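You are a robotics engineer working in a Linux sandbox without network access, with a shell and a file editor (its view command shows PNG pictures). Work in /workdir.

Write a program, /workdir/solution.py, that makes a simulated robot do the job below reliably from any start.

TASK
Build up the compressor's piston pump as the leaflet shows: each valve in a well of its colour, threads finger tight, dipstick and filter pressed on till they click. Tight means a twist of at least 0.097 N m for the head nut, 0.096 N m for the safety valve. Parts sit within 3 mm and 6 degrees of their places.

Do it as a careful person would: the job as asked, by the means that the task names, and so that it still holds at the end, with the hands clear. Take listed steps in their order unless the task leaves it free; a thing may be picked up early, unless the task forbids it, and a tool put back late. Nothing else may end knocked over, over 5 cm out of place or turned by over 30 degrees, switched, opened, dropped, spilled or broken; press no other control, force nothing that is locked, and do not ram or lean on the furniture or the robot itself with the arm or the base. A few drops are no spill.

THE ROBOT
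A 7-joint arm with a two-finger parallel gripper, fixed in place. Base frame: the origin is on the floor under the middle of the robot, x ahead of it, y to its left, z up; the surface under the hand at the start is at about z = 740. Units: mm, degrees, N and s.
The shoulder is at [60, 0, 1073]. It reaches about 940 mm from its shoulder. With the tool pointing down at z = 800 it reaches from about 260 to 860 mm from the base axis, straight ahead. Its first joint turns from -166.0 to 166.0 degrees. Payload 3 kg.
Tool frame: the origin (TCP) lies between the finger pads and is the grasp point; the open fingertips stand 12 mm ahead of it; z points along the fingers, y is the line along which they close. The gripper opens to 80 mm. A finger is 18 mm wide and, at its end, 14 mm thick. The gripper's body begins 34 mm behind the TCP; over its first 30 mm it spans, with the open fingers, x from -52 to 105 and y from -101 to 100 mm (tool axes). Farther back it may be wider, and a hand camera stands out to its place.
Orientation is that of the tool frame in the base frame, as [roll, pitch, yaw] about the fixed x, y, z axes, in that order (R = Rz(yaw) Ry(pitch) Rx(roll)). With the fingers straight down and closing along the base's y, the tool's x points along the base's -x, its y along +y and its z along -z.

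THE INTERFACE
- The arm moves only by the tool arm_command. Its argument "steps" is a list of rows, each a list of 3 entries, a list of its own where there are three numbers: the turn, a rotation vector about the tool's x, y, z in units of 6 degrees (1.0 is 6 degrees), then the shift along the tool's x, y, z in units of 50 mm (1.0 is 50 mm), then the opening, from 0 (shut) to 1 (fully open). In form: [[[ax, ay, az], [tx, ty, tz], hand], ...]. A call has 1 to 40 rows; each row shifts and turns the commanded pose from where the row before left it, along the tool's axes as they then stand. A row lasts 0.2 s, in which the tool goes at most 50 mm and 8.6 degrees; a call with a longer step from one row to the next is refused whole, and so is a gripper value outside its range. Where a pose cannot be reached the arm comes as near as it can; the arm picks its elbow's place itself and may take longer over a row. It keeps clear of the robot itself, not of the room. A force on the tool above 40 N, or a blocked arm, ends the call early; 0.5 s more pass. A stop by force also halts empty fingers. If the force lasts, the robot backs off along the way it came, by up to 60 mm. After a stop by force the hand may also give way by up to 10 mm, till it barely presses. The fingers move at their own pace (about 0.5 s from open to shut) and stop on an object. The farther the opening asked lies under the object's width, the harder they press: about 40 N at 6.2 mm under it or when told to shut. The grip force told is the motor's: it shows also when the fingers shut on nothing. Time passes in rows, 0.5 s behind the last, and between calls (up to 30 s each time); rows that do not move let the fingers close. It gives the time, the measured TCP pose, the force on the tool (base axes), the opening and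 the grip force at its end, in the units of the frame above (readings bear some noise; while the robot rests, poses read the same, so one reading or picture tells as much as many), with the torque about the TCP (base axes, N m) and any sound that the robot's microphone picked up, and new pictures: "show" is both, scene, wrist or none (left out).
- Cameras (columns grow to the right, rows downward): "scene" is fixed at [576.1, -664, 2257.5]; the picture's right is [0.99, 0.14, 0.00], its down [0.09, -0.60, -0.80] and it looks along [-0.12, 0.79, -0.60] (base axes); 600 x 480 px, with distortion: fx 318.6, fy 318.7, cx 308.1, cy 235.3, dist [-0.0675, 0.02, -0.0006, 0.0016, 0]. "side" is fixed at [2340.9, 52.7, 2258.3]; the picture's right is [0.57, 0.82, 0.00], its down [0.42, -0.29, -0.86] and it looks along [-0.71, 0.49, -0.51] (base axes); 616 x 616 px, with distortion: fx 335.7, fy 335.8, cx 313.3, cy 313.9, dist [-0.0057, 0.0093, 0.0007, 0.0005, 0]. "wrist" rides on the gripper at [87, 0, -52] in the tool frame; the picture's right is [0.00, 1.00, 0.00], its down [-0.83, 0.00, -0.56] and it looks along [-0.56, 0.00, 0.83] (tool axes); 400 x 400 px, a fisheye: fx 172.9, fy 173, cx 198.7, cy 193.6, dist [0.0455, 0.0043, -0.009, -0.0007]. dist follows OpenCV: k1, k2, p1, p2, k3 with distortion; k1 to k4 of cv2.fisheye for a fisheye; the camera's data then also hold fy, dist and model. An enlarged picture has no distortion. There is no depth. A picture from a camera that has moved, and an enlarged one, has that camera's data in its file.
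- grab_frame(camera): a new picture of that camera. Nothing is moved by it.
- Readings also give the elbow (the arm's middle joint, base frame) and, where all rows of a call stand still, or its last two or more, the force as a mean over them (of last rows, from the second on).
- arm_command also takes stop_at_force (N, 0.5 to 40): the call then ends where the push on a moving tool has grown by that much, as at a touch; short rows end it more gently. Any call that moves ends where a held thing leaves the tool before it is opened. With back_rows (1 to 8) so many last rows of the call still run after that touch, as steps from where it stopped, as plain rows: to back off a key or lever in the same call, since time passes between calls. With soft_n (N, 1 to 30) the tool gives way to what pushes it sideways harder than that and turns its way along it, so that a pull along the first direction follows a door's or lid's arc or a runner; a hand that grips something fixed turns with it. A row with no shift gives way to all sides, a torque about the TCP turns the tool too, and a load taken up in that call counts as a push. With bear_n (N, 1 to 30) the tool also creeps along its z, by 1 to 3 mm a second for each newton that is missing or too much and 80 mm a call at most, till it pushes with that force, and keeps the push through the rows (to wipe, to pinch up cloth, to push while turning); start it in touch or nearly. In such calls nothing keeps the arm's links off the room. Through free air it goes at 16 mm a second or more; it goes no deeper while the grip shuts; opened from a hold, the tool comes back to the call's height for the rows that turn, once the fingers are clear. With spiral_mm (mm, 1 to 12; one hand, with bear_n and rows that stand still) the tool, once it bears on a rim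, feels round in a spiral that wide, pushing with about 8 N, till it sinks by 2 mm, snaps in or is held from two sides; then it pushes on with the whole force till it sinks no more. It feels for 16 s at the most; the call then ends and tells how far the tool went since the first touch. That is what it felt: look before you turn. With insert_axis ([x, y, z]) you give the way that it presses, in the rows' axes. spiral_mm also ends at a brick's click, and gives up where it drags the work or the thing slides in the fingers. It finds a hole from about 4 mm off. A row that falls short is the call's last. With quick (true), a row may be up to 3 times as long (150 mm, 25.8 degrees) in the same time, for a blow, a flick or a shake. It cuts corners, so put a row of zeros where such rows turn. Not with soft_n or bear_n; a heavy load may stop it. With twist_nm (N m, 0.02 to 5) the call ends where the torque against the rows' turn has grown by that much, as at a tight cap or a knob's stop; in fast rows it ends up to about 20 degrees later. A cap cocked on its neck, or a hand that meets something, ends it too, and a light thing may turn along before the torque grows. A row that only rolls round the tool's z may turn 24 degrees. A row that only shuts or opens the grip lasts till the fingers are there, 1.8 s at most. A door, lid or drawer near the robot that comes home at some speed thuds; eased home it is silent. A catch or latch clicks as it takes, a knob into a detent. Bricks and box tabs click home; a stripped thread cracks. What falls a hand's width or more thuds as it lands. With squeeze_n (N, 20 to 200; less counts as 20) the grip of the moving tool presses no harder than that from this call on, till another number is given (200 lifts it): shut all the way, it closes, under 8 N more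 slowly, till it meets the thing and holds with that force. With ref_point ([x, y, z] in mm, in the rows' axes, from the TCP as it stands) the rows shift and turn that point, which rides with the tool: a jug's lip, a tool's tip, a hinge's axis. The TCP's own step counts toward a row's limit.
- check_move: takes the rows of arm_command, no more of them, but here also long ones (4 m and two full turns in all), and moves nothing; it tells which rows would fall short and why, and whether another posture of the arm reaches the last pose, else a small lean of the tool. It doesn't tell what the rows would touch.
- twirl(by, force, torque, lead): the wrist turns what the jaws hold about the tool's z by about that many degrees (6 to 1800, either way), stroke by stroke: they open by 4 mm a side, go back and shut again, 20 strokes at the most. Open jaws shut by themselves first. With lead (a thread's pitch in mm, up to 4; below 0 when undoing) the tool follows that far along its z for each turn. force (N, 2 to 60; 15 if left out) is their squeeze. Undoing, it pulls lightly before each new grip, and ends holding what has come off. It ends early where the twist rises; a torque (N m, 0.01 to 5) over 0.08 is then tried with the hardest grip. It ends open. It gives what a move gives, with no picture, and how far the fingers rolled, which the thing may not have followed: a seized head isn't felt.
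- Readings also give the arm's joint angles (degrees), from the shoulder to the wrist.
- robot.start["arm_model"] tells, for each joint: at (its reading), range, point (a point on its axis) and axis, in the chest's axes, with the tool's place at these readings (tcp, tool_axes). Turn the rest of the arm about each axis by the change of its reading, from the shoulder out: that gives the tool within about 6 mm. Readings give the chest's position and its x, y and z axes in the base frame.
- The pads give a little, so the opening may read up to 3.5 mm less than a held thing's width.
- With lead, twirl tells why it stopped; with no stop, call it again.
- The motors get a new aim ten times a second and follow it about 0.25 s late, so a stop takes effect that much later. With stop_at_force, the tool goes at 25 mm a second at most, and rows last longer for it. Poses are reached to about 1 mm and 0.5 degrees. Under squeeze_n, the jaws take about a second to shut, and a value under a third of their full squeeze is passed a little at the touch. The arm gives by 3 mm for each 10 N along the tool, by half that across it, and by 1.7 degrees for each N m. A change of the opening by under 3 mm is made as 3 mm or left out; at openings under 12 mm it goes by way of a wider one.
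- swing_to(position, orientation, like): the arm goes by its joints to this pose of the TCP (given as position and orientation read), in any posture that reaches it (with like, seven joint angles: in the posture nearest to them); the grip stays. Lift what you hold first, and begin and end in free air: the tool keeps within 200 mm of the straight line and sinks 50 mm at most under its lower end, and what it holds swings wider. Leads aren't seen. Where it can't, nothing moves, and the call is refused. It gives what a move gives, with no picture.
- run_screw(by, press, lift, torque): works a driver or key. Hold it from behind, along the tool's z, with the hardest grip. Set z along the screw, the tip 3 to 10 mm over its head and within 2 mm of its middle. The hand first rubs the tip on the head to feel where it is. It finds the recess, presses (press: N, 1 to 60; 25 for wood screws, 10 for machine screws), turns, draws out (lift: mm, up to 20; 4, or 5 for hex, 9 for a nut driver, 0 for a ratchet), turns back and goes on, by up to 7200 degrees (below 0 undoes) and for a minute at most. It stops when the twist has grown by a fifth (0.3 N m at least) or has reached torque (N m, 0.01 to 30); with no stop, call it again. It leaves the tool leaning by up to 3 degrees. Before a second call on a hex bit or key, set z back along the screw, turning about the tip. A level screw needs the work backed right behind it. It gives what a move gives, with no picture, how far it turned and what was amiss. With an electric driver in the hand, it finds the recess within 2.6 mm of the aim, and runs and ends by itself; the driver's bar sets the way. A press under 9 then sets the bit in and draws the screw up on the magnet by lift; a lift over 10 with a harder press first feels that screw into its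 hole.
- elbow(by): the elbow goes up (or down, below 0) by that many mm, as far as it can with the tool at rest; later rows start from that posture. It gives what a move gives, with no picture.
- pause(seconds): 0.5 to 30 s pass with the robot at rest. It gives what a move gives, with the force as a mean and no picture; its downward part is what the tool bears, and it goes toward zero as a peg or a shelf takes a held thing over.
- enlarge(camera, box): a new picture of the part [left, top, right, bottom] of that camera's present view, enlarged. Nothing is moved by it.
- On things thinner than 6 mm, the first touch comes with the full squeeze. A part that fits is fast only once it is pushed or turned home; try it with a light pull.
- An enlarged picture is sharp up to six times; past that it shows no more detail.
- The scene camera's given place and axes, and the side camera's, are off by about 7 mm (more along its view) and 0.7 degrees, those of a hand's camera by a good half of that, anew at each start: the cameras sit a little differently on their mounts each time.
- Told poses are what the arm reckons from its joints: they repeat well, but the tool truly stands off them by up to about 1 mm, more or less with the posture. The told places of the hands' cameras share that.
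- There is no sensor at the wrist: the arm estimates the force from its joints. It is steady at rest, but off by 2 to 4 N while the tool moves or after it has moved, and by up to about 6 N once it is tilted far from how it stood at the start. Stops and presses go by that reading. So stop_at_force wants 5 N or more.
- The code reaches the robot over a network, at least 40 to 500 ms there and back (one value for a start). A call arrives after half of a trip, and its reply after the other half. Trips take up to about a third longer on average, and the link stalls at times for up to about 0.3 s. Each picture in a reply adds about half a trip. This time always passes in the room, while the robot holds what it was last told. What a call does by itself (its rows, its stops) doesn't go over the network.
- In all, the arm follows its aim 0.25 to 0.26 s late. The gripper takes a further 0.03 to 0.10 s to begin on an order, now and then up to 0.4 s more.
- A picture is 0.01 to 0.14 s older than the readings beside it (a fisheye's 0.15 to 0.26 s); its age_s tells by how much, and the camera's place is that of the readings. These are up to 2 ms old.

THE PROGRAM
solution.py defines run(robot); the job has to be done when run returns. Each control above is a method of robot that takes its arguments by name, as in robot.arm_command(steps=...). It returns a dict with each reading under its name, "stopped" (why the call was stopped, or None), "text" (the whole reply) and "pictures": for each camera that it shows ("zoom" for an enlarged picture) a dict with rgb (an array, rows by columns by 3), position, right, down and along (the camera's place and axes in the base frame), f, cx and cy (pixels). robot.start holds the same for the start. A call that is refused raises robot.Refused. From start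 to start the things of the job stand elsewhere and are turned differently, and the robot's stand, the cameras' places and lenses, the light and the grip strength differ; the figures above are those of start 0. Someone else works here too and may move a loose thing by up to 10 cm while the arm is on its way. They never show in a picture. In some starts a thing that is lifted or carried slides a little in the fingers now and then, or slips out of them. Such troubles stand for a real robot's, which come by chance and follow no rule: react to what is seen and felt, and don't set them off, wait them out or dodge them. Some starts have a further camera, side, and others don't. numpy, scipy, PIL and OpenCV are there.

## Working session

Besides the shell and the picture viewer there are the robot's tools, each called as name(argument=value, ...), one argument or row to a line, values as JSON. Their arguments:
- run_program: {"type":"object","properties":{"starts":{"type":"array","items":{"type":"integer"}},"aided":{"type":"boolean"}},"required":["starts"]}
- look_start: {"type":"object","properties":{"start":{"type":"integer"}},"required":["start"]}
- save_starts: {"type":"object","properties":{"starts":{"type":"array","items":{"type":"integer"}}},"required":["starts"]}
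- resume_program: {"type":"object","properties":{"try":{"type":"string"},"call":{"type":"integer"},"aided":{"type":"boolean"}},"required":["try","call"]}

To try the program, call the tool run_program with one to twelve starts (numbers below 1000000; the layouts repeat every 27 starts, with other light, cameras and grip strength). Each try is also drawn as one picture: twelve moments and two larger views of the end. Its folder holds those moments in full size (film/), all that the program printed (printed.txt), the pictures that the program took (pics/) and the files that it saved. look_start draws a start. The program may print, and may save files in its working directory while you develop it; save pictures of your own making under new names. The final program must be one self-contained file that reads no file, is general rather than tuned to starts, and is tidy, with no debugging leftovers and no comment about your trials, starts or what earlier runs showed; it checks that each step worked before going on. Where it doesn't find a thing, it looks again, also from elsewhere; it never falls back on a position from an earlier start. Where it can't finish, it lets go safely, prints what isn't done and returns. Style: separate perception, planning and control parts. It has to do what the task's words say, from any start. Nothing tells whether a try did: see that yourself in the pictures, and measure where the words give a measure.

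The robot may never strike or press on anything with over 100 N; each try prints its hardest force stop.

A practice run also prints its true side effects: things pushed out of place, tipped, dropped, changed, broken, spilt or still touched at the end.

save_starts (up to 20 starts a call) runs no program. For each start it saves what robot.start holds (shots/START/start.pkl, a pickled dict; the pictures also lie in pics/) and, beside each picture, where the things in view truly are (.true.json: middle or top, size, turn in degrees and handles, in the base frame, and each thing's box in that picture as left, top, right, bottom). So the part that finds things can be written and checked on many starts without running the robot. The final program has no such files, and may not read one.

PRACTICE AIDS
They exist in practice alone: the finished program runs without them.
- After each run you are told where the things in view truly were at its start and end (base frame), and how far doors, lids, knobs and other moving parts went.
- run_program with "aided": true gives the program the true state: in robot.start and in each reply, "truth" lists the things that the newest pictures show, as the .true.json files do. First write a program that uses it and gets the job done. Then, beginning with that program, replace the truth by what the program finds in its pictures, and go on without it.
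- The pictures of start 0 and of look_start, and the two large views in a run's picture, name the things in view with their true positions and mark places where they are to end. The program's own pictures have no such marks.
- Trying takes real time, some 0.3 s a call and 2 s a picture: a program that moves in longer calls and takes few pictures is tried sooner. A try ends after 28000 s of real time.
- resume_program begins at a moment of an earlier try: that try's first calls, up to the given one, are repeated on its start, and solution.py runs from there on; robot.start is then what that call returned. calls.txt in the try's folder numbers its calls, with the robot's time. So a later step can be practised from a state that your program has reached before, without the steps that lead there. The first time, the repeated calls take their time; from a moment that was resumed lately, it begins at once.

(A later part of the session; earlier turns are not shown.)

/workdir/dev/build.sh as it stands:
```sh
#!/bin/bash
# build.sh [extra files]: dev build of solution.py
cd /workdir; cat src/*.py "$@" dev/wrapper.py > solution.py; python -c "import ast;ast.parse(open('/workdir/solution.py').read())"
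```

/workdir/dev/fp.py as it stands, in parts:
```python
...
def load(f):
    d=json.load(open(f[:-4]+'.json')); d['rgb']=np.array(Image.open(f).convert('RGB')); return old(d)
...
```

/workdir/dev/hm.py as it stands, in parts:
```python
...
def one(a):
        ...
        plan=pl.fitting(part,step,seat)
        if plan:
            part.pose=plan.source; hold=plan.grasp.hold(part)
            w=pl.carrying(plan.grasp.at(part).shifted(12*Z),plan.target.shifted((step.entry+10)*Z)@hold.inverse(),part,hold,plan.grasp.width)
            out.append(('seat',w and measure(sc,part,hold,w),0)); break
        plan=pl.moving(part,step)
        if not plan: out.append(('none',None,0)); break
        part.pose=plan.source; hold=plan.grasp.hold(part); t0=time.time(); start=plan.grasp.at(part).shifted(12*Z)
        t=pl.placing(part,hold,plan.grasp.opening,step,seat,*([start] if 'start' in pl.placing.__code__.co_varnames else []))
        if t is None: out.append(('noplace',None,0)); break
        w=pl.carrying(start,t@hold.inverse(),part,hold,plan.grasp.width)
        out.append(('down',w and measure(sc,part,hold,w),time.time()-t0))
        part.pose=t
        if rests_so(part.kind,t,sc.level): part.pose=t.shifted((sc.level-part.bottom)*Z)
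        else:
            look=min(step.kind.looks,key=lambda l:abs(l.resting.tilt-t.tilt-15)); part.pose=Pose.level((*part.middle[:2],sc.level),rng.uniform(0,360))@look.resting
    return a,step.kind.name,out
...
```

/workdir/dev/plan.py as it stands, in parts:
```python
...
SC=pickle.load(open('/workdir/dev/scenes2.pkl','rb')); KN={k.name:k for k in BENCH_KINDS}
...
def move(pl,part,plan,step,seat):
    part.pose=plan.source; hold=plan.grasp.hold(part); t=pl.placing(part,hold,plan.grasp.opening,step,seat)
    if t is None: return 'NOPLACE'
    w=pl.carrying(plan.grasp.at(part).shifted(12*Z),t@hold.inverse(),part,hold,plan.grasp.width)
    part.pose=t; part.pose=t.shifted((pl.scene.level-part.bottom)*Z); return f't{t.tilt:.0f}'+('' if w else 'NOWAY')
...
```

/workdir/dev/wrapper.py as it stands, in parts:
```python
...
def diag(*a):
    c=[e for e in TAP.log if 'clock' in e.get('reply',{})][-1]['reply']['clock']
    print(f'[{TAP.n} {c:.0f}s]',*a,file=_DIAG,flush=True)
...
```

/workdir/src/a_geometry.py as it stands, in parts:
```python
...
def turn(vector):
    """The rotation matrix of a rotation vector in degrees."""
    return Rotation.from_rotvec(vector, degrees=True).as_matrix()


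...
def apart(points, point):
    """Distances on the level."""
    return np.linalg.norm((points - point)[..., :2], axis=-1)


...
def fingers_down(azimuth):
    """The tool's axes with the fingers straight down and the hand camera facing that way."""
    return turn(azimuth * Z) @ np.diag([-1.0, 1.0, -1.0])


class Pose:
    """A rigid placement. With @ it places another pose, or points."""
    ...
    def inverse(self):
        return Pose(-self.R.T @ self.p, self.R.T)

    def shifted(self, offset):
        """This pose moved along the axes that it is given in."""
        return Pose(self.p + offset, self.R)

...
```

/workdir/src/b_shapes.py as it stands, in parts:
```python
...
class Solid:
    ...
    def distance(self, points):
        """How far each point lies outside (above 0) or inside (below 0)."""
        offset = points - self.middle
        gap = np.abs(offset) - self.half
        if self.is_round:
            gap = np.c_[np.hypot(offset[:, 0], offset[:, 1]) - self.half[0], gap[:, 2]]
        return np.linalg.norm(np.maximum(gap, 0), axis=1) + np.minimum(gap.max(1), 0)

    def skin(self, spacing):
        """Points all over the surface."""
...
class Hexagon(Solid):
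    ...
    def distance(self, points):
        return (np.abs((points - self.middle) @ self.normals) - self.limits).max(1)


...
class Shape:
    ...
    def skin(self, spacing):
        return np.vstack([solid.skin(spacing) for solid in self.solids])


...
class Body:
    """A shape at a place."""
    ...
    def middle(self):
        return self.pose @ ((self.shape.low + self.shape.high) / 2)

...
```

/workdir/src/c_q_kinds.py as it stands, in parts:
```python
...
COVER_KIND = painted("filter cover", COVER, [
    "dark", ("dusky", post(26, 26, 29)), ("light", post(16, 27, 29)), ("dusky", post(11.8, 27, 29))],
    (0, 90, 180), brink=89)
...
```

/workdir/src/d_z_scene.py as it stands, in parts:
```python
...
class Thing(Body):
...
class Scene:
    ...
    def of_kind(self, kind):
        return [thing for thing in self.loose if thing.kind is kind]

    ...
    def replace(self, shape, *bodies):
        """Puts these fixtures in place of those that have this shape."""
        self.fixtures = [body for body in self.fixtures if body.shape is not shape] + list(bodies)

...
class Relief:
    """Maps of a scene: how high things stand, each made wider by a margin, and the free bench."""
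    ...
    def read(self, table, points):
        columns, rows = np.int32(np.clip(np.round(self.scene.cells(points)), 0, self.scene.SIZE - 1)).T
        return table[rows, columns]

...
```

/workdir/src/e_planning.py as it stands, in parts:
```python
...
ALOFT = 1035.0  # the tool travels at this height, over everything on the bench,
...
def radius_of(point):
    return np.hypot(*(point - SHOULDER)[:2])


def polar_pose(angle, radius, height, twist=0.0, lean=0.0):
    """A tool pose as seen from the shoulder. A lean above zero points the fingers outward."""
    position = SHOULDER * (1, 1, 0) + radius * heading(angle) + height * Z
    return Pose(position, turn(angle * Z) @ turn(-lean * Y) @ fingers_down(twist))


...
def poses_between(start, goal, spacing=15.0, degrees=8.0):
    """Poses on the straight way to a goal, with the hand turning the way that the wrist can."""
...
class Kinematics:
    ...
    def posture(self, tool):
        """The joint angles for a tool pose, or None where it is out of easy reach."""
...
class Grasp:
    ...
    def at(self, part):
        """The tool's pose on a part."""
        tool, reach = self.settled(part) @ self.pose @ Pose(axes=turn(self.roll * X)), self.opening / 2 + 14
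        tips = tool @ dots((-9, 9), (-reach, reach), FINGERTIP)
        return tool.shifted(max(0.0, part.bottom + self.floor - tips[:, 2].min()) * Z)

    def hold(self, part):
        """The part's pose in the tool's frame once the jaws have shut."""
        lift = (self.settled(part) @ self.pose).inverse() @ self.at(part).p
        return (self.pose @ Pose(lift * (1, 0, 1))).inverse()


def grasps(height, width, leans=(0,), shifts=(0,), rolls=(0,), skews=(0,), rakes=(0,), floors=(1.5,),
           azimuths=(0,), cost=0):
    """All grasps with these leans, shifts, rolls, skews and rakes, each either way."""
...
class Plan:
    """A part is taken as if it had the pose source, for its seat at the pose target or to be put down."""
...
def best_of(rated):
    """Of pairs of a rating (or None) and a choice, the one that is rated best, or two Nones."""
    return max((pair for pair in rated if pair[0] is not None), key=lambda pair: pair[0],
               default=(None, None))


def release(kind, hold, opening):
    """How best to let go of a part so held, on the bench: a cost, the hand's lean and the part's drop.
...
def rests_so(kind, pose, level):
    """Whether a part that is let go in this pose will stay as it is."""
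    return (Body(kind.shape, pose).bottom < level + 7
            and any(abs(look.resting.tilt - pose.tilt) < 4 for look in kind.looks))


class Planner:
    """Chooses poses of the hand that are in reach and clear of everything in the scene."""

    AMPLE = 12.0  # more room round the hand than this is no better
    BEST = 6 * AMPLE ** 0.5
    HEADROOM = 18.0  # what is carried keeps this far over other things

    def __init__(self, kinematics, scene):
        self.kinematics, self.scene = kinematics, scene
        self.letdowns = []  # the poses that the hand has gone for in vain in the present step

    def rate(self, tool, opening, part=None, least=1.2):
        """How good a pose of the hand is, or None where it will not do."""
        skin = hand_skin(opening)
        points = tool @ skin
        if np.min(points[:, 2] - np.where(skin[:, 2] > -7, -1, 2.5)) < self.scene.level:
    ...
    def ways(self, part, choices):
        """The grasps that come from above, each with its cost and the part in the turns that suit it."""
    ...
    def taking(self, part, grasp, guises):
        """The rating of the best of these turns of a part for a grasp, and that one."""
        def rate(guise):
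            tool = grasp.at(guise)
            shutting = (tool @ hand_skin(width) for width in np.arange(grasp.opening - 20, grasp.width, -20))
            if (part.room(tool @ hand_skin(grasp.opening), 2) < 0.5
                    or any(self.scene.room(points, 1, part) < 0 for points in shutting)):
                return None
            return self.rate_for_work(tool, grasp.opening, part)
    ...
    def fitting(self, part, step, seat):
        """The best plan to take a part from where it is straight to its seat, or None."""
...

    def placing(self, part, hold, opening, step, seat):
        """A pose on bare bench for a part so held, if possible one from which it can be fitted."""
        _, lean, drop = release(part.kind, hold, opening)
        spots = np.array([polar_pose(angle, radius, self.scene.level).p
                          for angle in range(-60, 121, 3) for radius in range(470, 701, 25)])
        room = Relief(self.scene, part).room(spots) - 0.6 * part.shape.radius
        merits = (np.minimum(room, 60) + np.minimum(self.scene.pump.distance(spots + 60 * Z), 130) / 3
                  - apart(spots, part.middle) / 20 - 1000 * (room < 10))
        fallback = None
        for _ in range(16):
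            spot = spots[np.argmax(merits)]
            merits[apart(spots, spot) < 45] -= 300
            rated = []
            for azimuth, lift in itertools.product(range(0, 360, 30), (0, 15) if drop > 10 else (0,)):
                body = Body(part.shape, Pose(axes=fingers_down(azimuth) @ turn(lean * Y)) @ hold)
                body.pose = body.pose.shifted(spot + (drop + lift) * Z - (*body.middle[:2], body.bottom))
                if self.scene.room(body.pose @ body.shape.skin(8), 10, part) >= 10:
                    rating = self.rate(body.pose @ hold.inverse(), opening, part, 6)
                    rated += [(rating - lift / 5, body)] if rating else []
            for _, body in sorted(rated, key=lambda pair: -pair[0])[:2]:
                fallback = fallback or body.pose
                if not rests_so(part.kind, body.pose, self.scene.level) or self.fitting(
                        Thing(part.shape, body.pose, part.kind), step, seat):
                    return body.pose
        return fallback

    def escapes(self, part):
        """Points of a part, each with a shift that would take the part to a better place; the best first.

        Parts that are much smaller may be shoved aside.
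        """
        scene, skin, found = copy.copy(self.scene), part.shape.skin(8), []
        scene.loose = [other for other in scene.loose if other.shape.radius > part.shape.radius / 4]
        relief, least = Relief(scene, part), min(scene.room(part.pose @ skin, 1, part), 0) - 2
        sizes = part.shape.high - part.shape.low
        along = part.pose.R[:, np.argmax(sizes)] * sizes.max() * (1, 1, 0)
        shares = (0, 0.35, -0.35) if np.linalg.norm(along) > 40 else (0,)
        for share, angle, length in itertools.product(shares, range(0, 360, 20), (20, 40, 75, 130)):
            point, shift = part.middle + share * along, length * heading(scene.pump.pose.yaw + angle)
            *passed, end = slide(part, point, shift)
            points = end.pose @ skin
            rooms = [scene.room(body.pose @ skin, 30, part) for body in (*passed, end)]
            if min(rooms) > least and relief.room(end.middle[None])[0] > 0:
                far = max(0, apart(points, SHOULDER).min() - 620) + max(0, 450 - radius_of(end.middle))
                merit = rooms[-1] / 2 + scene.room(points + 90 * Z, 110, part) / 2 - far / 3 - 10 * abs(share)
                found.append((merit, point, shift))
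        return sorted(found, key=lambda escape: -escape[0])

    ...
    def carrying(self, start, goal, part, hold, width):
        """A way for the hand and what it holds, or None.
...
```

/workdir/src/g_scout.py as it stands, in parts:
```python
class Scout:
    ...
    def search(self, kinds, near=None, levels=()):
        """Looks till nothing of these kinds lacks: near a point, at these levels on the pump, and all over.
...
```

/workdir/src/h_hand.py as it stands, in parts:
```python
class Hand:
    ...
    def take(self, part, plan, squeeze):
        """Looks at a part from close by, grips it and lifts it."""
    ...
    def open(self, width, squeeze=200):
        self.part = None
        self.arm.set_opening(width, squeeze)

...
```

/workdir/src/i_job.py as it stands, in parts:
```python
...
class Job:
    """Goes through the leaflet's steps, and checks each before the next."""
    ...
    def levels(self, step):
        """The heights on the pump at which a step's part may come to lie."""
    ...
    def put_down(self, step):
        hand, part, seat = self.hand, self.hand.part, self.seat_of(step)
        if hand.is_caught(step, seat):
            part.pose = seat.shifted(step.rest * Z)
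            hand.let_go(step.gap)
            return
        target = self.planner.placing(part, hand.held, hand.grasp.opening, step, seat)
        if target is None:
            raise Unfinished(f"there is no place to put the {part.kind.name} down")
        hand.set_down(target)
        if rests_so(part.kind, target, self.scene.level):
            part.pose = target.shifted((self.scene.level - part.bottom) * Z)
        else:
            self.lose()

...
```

```bash
cd /workdir && python - <<'E'
import re
p='src/e_planning.py'; s=open(p).read()
a=s.index("    def placing(self"); b=s.index("    def escapes(self")
new='''    def resting_places(self, part, hold, opening):
        """Poses on bare bench in which a part so held can be let go; the best first."""
        _, lean, drop = release(part.kind, hold, opening)
        spots = np.array([polar_pose(angle, radius, self.scene.level).p
                          for angle in range(-60, 121, 3) for radius in range(470, 701, 25)])
        room = Relief(self.scene, part).room(spots) - 0.6 * part.shape.radius
        merits = (np.minimum(room, 60) + np.minimum(self.scene.pump.distance(spots + 60 * Z), 130) / 3
                  - apart(spots, part.middle) / 20 - 1000 * (room < 10))
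        for _ in range(16):
            spot = spots[np.argmax(merits)]
            merits[apart(spots, spot) < 45] -= 300
            rated = []
            for azimuth, lift in itertools.product(range(0, 360, 30), (0, 15) if drop > 10 else (0,)):
                body = Body(part.shape, Pose(axes=fingers_down(azimuth) @ turn(lean * Y)) @ hold)
                body.pose = body.pose.shifted(spot + (drop + lift) * Z - (*body.middle[:2], body.bottom))
                if self.scene.room(body.pose @ body.shape.skin(8), 10, part) >= 10:
                    rating = self.rate(body.pose @ hold.inverse(), opening, part, 6)
                    rated += [(rating - lift / 5, body.pose)] if rating else []
            yield from [pose for _, pose in sorted(rated, key=lambda pair: -pair[0])[:4]]

    def placing(self, start, part, hold, grasp, step, seat):
        """A pose on bare bench for a part so held, or None.

        If possible it is one from which the part can be fitted, and to which it can be carried low.
        """
        fallback, rated = None, []
        for pose in self.resting_places(part, hold, grasp.opening):
            fallback = fallback or pose
            if rests_so(part.kind, pose, self.scene.level) and not self.fitting(
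                    Thing(part.shape, pose, part.kind), step, seat):
                continue
            goal = pose @ hold.inverse()
            way = self.carrying(start, goal, part, hold, grasp.width)
            climb = (max(tool.p[2] for tool in way) if way else ALOFT) - max(start.p[2], goal.p[2])
            rated.append((-climb - 3 * len(rated), pose))
            if climb < self.LOW or len(rated) > 15:
                break
        return best_of(rated)[1] or fallback

'''
s=s[:a]+new+s[b:]
s=s.replace('''    HEADROOM = 18.0  # what is carried keeps this far over other things
''','''    HEADROOM = 18.0  # what is carried keeps this far over other things
    LOW = 50.0  # a way that climbs no more than this is a low one
''')
open(p,'w').write(s)
p='src/i_job.py'; s=open(p).read()
s=s.replace("self.planner.placing(part, hand.held, hand.grasp.opening, step, seat)","self.planner.placing(self.arm.aim, part, hand.held, hand.grasp, step, seat)")
open(p,'w').write(s)
p='dev/hm.py'; s=open(p).read()
s=s.replace("t=pl.placing(part,hold,plan.grasp.opening,step,seat,*([start] if 'start' in pl.placing.__code__.co_varnames else []))","t=pl.placing(start,part,hold,plan.grasp,step,seat) if 'start' in pl.placing.__code__.co_varnames else pl.placing(part,hold,plan.grasp.opening,step,seat)")
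open(p,'w').write(s)
p='dev/plan.py'; s=open(p).read()
s=s.replace("t=pl.placing(part,hold,plan.grasp.opening,step,seat)","t=pl.placing(plan.grasp.at(part).shifted(12*Z),part,hold,plan.grasp,step,seat)")
open(p,'w').write(s)
E
cd dev && python -c "
from plan import *; print(len(SC), sorted(SC))"; time OMP_NUM_THREADS=1 OPENBLAS_NUM_THREADS=1 timeout 560 python hm.py /tmp/hm1.pkl 30
```

```text
15 [0, 1, 2, 3, 4, 5, 7, 8, 9, 10, 11, 12, 13, 14, 15]
down 42 noway 1 mean maxh, rows, rows>70, off [45.23 21.67  1.05  0.  ] p90 [67.18 36.7   0.    0.  ]
seat 28 noway 0 mean maxh, rows, rows>70, off [177.34  33.61  18.39   1.63] p90 [186.6   43.6   22.9    5.46]
none 2 of 30 cpu 3.9716462978096896 52.57544755935669
real	2m7.358s
user	4m1.850s
sys	0m0.323s
```

```bash
cd /workdir/dev && python - <<'E'
import pickle
A=pickle.load(open('/tmp/hm0.pkl','rb')); B=pickle.load(open('/tmp/hm1.pkl','rb'))
f=lambda o:' '.join(f"{n}:{'-' if not m else '%d/%d'%(m[0],m[1])}"+(f"({t:.0f}s)" if t>3 else '') for n,m,t in o)
for a,b in zip(A,B): print(a[0],a[1].ljust(11),f(a[2]).ljust(50),'|',f(b[2]))
E
cat slips.py | head -40; cat drops.py | head -40
```

```text
(0, 0) head nut    down:- seat:180/37                                 | down:67/22 seat:180/37
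(0, 1) head nut    down:51/37 down:- seat:183/34                      | down:51/37 down:34/11 seat:183/34
(1, 0) head nut    down:33/13 down:26/13 seat:180/31                  | down:33/13 down:26/13 seat:180/31
(1, 1) head nut    down:49/16 seat:194/34                             | down:49/16 seat:194/34
(2, 0) head nut    down:137/52 down:- seat:182/25                     | down:137/52 down:41/13 seat:182/25
(2, 1) red valve   down:33/11 down:31/15 seat:169/33                  | down:33/11 down:31/15 seat:169/33
(3, 0) head nut    down:106/24 seat:183/21                            | down:72/38(40s) seat:183/45
(3, 1) head nut    down:- seat:177/34                                 | down:26/14(3s) seat:177/34
(4, 0) head nut    none:-                                             | none:-
(4, 1) head nut    down:118/22 seat:180/27                            | down:61/20 seat:180/27
(5, 0) head nut    down:25/11 down:39/30 seat:196/31                  | down:25/11 down:39/30 seat:196/31
(5, 1) blue valve  down:62/24 down:40/27 seat:169/25                  | down:62/24 down:40/27 seat:169/25
(7, 0) head nut    down:- down:27/15 seat:177/37                      | down:50/22 down:27/15 seat:177/37
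(7, 1) head nut    down:- seat:177/35                                 | down:33/19 seat:177/35
(8, 0) head nut    down:45/17 down:37/17 seat:194/42                  | down:45/17 down:37/17 seat:194/42
(8, 1) head nut    down:- down:29/18 seat:177/31                      | down:-(13s) down:29/18 seat:177/31
(9, 0) head nut    down:42/42 down:25/12 seat:180/30                  | down:42/42 down:25/12 seat:180/30
(9, 1) red valve   down:146/38 seat:170/37                            | down:89/33(53s) seat:170/37
(10, 0) head nut    down:38/14 down:35/19 seat:182/21                  | down:38/14 down:35/19 seat:182/21
(10, 1) head nut    down:25/11 seat:177/34                             | down:25/11 seat:177/34
(11, 0) blue valve  down:- seat:143/28                                 | down:42/32 seat:143/28
(11, 1) red valve   down:67/29 seat:170/43                             | down:67/29 seat:170/43
(12, 0) head nut    down:55/20 down:27/14 seat:177/46                  | down:55/20 down:27/14 seat:177/46
(12, 1) head nut    down:- down:- seat:182/29                          | down:42/26 down:39/14 seat:182/29
(13, 0) head nut    down:48/34 seat:177/35                             | down:48/34 seat:177/35
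(13, 1) head nut    none:-                                             | none:-
(14, 0) blue valve  down:- seat:141/27                                 | down:61/37 seat:141/27
(14, 1) blue valve  down:44/15 down:31/15 seat:177/34                  | down:44/15 down:31/15 seat:177/34
(15, 0) head nut    down:24/11 down:31/23 seat:180/47                  | down:24/11 down:31/23 seat:180/47
(15, 1) head nut    down:85/32(4s) seat:177/29                         | down:63/34(8s) seat:177/29
"slips.py runs...: where held things left the tool"
from lib import *
import re
for d in sorted(sum([glob.glob(f'/workdir/runs/{r}*') for r in sys.argv[1:]],[])):
    log=pickle.load(open(d+'/log.pkl','rb')); took=None; n_take=len(re.findall('took ag',open(d+'/diag.txt').read()))
    out=[]
    for n,e in enumerate(log):
        R=e.get('reply',{})
        if 'left the tool' in (R.get('stopped') or ''):
            k=n
            while not (log[k]['name']=='arm_command' and 'squeeze_n' in log[k]['args'] and log[k]['args']['steps'][0][2]==0): k-=1
            G=log[k]['reply']
            out.append(f"   call {n} ({e['name']} {len(e['args'].get('steps',[]))} rows, {n-k} after grip) {R['stopped'][:22]} t+{R['clock']-G['clock']:.1f} sq {log[k]['args']['squeeze_n']} w {G['opening']} moved {np.linalg.norm(np.subtract(R['position'],G['position'])):.0f} up {R['position'][2]-G['position'][2]:.0f} heard {R.get('heard')} op {R['opening']}")
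    print(d.split('/')[-1],n_take,'takes'); print(*out,sep='\n') if out else None
import re,glob,numpy as np
rows=[]
num=r'\[\s*(-?[\d.]+)[, ]+\s*(-?[\d.]+)[, ]+\s*(-?[\d.]+)\s*\]'
for f in sorted(glob.glob('/workdir/runs/0[345]*_start*/diag.txt')):
    L=open(f).read().split('\n'); kind=None
    for i,l in enumerate(L):
        m=re.search(r'\] ([A-Z ]+) (direct|MOVE)',l)
        if m: kind=m.group(1).lower()
        if '!! carry Lost' in l and kind:
            m=None
            for j in range(i,min(i+3,len(L))):
                m=re.search(r'lost at '+num+' pump frame '+num,L[j])
                if m: break
            if not m: continue
            v=np.array(m.groups(),float); end=None
            for l2 in L[j+1:]:
                if 'searched' in l2: break
                s=re.search(r"stray "+kind+r" ([\d.]+) "+num+r".*'true', "+num,l2)
                if s:
                    a=np.array(s.groups(),float)
                    if np.linalg.norm(a[1:4]-a[4:7])<8 and a[0]>.3: end=a[4:7]
            rows.append((kind,v[2]-740,v[3],v[4],np.nan if end is None else np.hypot(*(end-v[:3])[:2]),np.nan if end is None else end[2],f.split('/')[3],'inj' in l))
for k in ('head nut','valve','safety','dipstick','element','cover','base'):
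    R=[r for r in rows if k in r[0] and (k!='valve' or 'safety' not in r[0])]
    for lo,hi in ((0,60),(60,130),(130,400)):
        d=[r for r in R if lo<=r[1]<hi]
        print(k,lo,len(d),'nat',sum(not r[7] for r in d),sorted(int(r[4]) for r in d if r[4]==r[4]),'none:',[(r[6][:3]+'.'+r[6].split('start')[1],int(r[2]),int(r[3])) for r in d if r[4]!=r[4]])
```

```bash
cd /workdir/dev && python drops.py; cat > nw.py <<'E'
from hm import *
import hm, plan, lib
_c=Planner.carrying
def carrying(s,start,goal,part,hold,width):
    t0=time.time(); w=_c(s,start,goal,part,hold,width)
    if w is None:
        P=[s.kinematics.posture(t) for t in poses_between(start,goal)]
        print('  noway %.1fs'%(time.time()-t0),'r %.0f->%.0f'%(radius_of(start.p),radius_of(goal.p)),'d %.0f'%apart(start.p,goal.p),'start',P[0] is not None and P[0].round(),'goal',P[-1] is not None and P[-1].round(),'none',sum(p is None for p in P),'of',len(P))
    else: print('  way %.1fs'%(time.time()-t0),'%.0f'%(max(t.p[2] for t in w)-740))
    return w
Planner.carrying=carrying
for a in [(8,1),(9,1),(3,0),(12,1)]: print(a); one(a)
E
OMP_NUM_THREADS=1 timeout 500 python nw.py
```

```text
head nut 0 26 nat 6 [3, 10, 11, 11, 13, 17, 20, 22, 23, 24, 25, 27, 29, 29, 34, 38, 38, 39, 42, 43, 44, 44, 44, 45] none: [('055.218', 278, -154), ('055.218', -148, -163)]
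head nut 60 21 nat 7 [1, 1, 2, 2, 2, 2, 3, 3, 6, 6, 10, 11, 11, 12, 22, 28, 31, 35, 36, 37, 75] none: []
head nut 130 52 nat 21 [0, 0, 0, 0, 0, 0, 0, 1, 1, 1, 1, 1, 1, 2, 2, 11, 13, 15, 19, 20, 22, 22, 25, 29, 30, 30, 30, 30, 31, 31, 31, 33, 34, 35, 36, 37, 41, 41, 53, 67, 85, 92, 94, 96, 113, 194, 216, 230] none: [('045.32', -59, -26), ('049.59', -58, 31), ('049.63', 67, -21), ('050.65', -51, -132)]
valve 0 49 nat 19 [10, 16, 23, 24, 25, 26, 27, 27, 28, 29, 29, 30, 30, 33, 35, 37, 37, 37, 37, 38, 39, 41, 42, 42, 42, 42, 42, 42, 43, 43, 43, 43, 44, 44, 44, 44, 45, 45, 45, 46, 46, 47, 52, 52, 70, 71, 73, 73, 75] none: []
valve 60 25 nat 2 [0, 1, 4, 6, 12, 13, 13, 14, 15, 15, 17, 18, 26, 29, 34, 36, 37, 37, 38, 44, 46, 46, 58, 113] none: [('049.41', 122, 134)]
valve 130 59 nat 9 [1, 1, 2, 2, 6, 10, 10, 11, 12, 14, 15, 16, 18, 22, 25, 27, 28, 29, 31, 32, 33, 34, 35, 36, 36, 37, 42, 42, 43, 44, 45, 46, 46, 47, 52, 64, 78, 81, 83, 87, 96, 113, 140, 163, 167, 199, 205, 210] none: [('039.4', 0, -2), ('043.20', -21, 14), ('045.38', -20, -82), ('045.45', -21, 11), ('046.35', 21, 12), ('046.37', 1, 0), ('046.48', 19, -10), ('046.52', 19, -114), ('049.50', -21, -36), ('049.59', 20, -12), ('049.59', 84, -138)]
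safety 0 8 nat 3 [14, 17, 28, 30, 31, 42, 45, 51] none: []
safety 60 4 nat 1 [28, 29, 30, 56] none: []
safety 130 19 nat 3 [10, 13, 16, 25, 27, 39, 40, 40, 42, 44, 46, 55, 63, 71, 74, 74, 181, 183, 189] none: []
dipstick 0 9 nat 1 [25, 27, 30, 36, 44, 45, 46, 46, 70] none: []
dipstick 60 12 nat 3 [2, 22, 29, 39, 46, 50, 77, 92, 100, 111, 137] none: [('046.49', -328, -173)]
dipstick 130 13 nat 2 [22, 44, 47, 64, 65, 65, 74, 106, 151, 159, 170, 257, 417] none: []
element 0 4 nat 1 [43, 43, 47, 49] none: []
element 60 3 nat 0 [12, 14, 28] none: []
element 130 9 nat 2 [1, 1, 1, 3, 18, 30, 50, 100] none: [('043.17', -17, 1)]
cover 0 5 nat 0 [9, 10, 10, 22] none: [('046.57', 193, -98)]
cover 60 1 nat 0 [] none: [('043.7', 12, -160)]
cover 130 3 nat 0 [25, 92, 114] none: []
base 0 6 nat 0 [40, 40, 45, 46, 51, 52] none: []
base 60 4 nat 0 [1, 14, 16, 38] none: []
base 130 6 nat 0 [2, 8, 10, 21, 39, 64] none: []
(8, 1)
  noway 0.5s r 424->527 d 227 start [ 55.  23.   0. 154. -21.  -9.   5.] goal [ 42.  53.   0.  86. -14.  88. -12.] none 0 of 17
  noway 0.6s r 424->527 d 230 start [ 55.  23.   0. 154. -21.  -9.   5.] goal [35. 55.  0. 82.  3. 92.  3.] none 0 of 17
  noway 0.6s r 424->526 d 232 start [ 55.  23.   0. 154. -21.  -9.   5.] goal [28. 51.  0. 90. 21. 84. 17.] none 0 of 17
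  noway 0.7s r 424->523 d 232 start [ 55.  23.   0. 154. -21.  -9.   5.] goal [ 23.  44.   0. 105.  40.  71.  25.] none 0 of 17
  noway 0.6s r 424->577 d 264 start [ 55.  23.   0. 154. -21.  -9.   5.] goal [ 35.  66.   0.  62.   4. 102.   4.] none 0 of 19
  noway 0.7s r 424->576 d 266 start [ 55.  23.   0. 154. -21.  -9.   5.] goal [28. 60.  0. 74. 21. 92. 20.] none 0 of 19
  noway 1.0s r 424->564 d 251 start [ 55.  23.   0. 154. -21.  -9.   5.] goal [  41.   35.    0.  124. -122.   36.  -23.] none 0 of 18
  noway 0.7s r 424->573 d 265 start [ 55.  23.   0. 154. -21.  -9.   5.] goal [24. 51.  0. 93. 40. 75. 30.] none 0 of 19
  noway 0.7s r 424->524 d 266 start [ 55.  23.   0. 154. -21.  -9.   5.] goal [ 42.  46.   0. 102. -36.  74. -24.] none 1 of 19
  noway 0.6s r 424->526 d 270 start [ 55.  23.   0. 154. -21.  -9.   5.] goal [ 37.  53.   0.  88. -17.  87. -14.] none 0 of 19
  noway 0.6s r 424->527 d 273 start [ 55.  23.   0. 154. -21.  -9.   5.] goal [30. 55.  0. 82.  0. 92. -0.] none 0 of 20
  noway 0.6s r 424->526 d 276 start [ 55.  23.   0. 154. -21.  -9.   5.] goal [23. 53.  0. 88. 17. 87. 14.] none 0 of 20
  noway 0.7s r 424->626 d 285 start [ 55.  23.   0. 154. -21.  -9.   5.] goal [ 31.  72.   0.  52.  23. 101.  26.] none 0 of 20
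  noway 0.8s r 424->623 d 283 start [ 55.  23.   0. 154. -21.  -9.   5.] goal [27. 57.  0. 81. 41. 78. 35.] none 0 of 20
  noway 0.9s r 424->619 d 281 start [ 55.  23.   0. 154. -21.  -9.   5.] goal [ 28.  47.   0. 101.  64.  57.  38.] none 0 of 20
  noway 1.9s r 424->615 d 277 start [ 55.  23.   0. 154. -21.  -9.   5.] goal [ 32.  41.   0. 113.  97.  40.  34.] none 0 of 22
  noway 0.5s r 424->527 d 227 start [ 55.  23.   0. 154. -21.  -9.   5.] goal [ 42.  53.   0.  86. -14.  88. -12.] none 0 of 17
  way 0.3s 40
  way 0.3s 40
  way 0.5s 191
(9, 1)
  way 2.3s 150
  way 3.8s 94
  way 0.8s 82
  way 3.7s 139
  way 0.8s 150
  way 0.7s 102
  way 0.8s 150
  way 0.7s 127
  way 4.6s 135
  way 5.0s 122
  way 4.2s 140
  way 2.6s 150
  way 5.6s 112
  way 3.1s 97
  way 2.7s 86
  way 5.7s 112
  way 3.7s 94
  way 0.5s 189
(3, 0)
  way 0.4s 116
  way 1.6s 139
  way 3.0s 166
  way 1.3s 145
  way 0.5s 102
  way 0.5s 83
  way 0.6s 81
  noway 1.2s r 665->564 d 375 start [  58.   50.    0.   87.    6.   54. -160.] goal [  97.   35.    0.  124. -126.   33.  -23.] none 0 of 26
  way 1.0s 109
  way 2.4s 146
  way 1.2s 141
  way 6.1s 193
  way 5.7s 193
  way 1.3s 146
  way 4.1s 138
  way 5.4s 136
  way 0.5s 83
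  way 0.5s 197
(12, 1)
  noway 0.7s r 430->464 d 52 start [  78.   23.    0.  145.   70.    8. -106.] goal [  85.   28.    0.  140. -116.   43.  -14.] none 0 of 15
  way 0.9s 46
  way 0.9s 46
  noway 0.5s r 471->465 d 7 start [  75.   25.    0.  137.    5.   23. -166.] goal [  87.   28.    0.  141. -116.   50.  -12.] none 0 of 10
  way 0.4s 49
  way 0.4s 49
  way 0.5s 196
```

```bash
cd /workdir && sed -i 's/if climb < self.LOW or len(rated) > 15:/if climb < self.LOW or len(rated) == 12:/' src/e_planning.py && cd dev && time OMP_NUM_THREADS=1 OPENBLAS_NUM_THREADS=1 timeout 570 python plan.py; grep -n "placing" wrapper.py x*.py | head
```

```text
0 23s (9) [nut r667 6 c0 t0] dipstick:95
1 56s (9) [valve r832 12 c1 t0] [nut r671 6 c2 t0] [nut r478 18 c6 t0NOWAY] dipstick:85
2 69s (11) [valve r802 0 c5 t0] dipstick:95 plate:12 head:12
3 25s (11) [valve r818 6 c1 t0] dipstick:90
4 44s (14) [nut r843 18 c2 t0] [nut r570 18 c2 t0] dipstick:90
5 32s (9) [valve r822 12 c0 t0] dipstick:95
7 23s (9) [base r610 6 c0 t0] dipstick:90
8 31s (8) [dipstick r603 126 c5 t94] [nut r676 24 c0 t0] dipstick:95
9 53s (9) [dipstick r542 126 c5 t94] [plate r711 0 c5 t0] dipstick:90
10 24s (10) [base r673 6 c0 t0] dipstick:95 valve:7
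11 22s (10) dipstick:90
12 50s (9) [valve r513 18 c3 t0] [base r668 6 c0 t0] dipstick:90
13 134s (19) [dipstick r557 126 c5 t94] [plate r808 6 c6 t0] [nut r827 6 c14 t0] [nut r564 12 c0 t0] [element r807 6 c2 t0] dipstick:85
14 130s (10) [plate r872 no] [valve r234 24 c0 t0NOWAY] [valve r238 24 c0 t0] dipstick:95 plate:DRAG(r872)12
15 23s (9) dipstick:90
real	6m22.661s
user	12m11.649s
sys	0m0.687s
```

```bash
cd /workdir && sed -e 's/^_XP=.*_XSEED=5;/_XP={"head nut":.45,"blue valve":.35,"red valve":.35}; _XSEED=7;/' dev/xg.py > dev/xh.py && cat >> dev/xh.py <<'E'
_awk=Planner.awkward; _rel=release; _J={}
_init=Job.__init__
def _xinit(s,robot): _init(s,robot); _J['job']=s
Job.__init__=_xinit
def _xawk(s,steps):
    "first the cover is laid on its back"
    global release
    job=_J['job']; step=steps[-1]; parts=job.scene.of_kind(COVER_KIND)
    try:
        part=parts[0]; rated=[]
        for cost,g,guises in s.ways(part,grasps(15,50,(54,60,66))):
            r,gu=s.taking(part,g,guises); rated.append((r,(g,gu)))
        g,gu=best_of(rated)[1]; job.part=part; job.hand.take(part,Plan(g,gu.pose),200)
        def flip(kind,hold,opening):
            lean=max((-66,66),key=lambda l:(Pose(axes=fingers_down(0)@turn(l*Y))@hold).tilt); return 0,lean,8
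        release=flip
        try: job.put_down(step)
        finally: release=_rel
        diag('FLIPPED'); job.scout.search(*job.missed,job.levels(step)); job.missed=None
    except Exception as e: diag('no flip',repr(e))
    return _awk(s,steps)
Planner.awkward=_xawk
E
grep -n "^_XP" dev/xh.py | cut -c1-150; dev/build.sh dev/xh.py && sed -n 1,58p dev/wrapper.py | cut -c1-170; cat dev/dg.sh
```

```text
4:_XP={"head nut":.45,"blue valve":.35,"red valve":.35}; _XSEED=7; _xs=dict(rng=None,step=None,n0=0,done=False)


# ---------------- development wrapper (not part of the final program) ----------------
import pickle as _pickle, time as _time, traceback as _tb
np.set_printoptions(precision=2,suppress=True,linewidth=200)
class _Tap:
    def __init__(s, robot):
        s._r=robot; s.last_truth=None; s.start=robot.start; s.Refused=robot.Refused; s.log=[]; s.n=0; s.truth={}; s.pics=[]; s.notes=[]
        s.log.append(dict(name='start',args={},reply=s._strip(robot.start)))
    def _strip(s,r):
        if r.get('truth') is not None: s.last_truth=r['truth']
        r=dict(r); r['pictures']={c:{k:v for k,v in p.items() if k!='rgb'} for c,p in r.get('pictures',{}).items()}; return r
    def __getattr__(s,name):
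        f=getattr(s._r,name)
        def call(**kw):
            s.n+=1
            try: r=f(**kw)
            except s.Refused as e:
                s.log.append(dict(name=name,args=kw,refused=str(e))); raise
            s.log.append(dict(name=name,args=kw,reply=s._strip(r),real=_time.time())); return r
        return call
_zoom=Eye.zoom
def _tapped_zoom(self,box):
    p=_zoom(self,box); p.n=TAP.n
    TAP.log[-1]['pic']=dict(tool=(p.tool.p,p.tool.R),mount=(self.mount.p,self.mount.R),opening=self.arm.opening); return p
Eye.zoom=_tapped_zoom
def tag(_t,**kw): TAP.log[-1].setdefault("tags",[]).append((_t,kw))
_run=run
TAP=None
def run(robot):
    global TAP
    TAP=_Tap(robot); t=_time.process_time()
    try: _run(TAP)
    finally:
        _pickle.dump(TAP.log,open('log.pkl','wb')); print('cpu %.0f s, %d calls'%(_time.process_time()-t,TAP.n))
_DIAG=open('diag.txt','w') if __name__!='offline' else None
def diag(*a):
    c=[e for e in TAP.log if 'clock' in e.get('reply',{})][-1]['reply']['clock']
    print(f'[{TAP.n} {c:.0f}s]',*a,file=_DIAG,flush=True)
_tag0=tag
def tag(_t,**kw):
    _tag0(_t,**kw)
    if _t in('press','inspect','tight','pumpag','host'): diag('   ',_t,*[f'{k}={np.round(np.float64(v),2)}' for k,v in kw.items()])
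def _wrap(cls,name,after):
    f=getattr(cls,name)
    def g(self,*a,**k):
        t=_time.process_time()
        try: r=f(self,*a,**k)
        except Exception as e:
            if not getattr(e,'told',0): diag('   !!',name,repr(e)); e.told=1
            raise
        after(self,r,_time.process_time()-t,*a,**k); return r
    setattr(cls,name,g)
def _p6(p): return np.round(np.r_[p.p,turn_vector(p.R)],1)
_locate=locate
def locate(body,pictures,*a,**k):
    r=_locate(body,pictures,*a,**k); global _LAST; _LAST=r
    TAP.log[pictures[-1].n].setdefault('fits',[]).append(([n for n,v in globals().items() if v is body.shape][:1],(body.pose.p,body.pose.R),(r[0].p,r[0].R),r[1])); return
#!/bin/bash
# dg.sh RUN.START from to : diag lines between call numbers
r=${1%.*}; s=${1#*.}; awk -v a=${2:-0} -v b=${3:-99999} '{n=substr($1,2)+0} n>=a&&n<=b' /workdir/runs/${r}_start$s/diag.txt | cut -c1-${W:-170}
```

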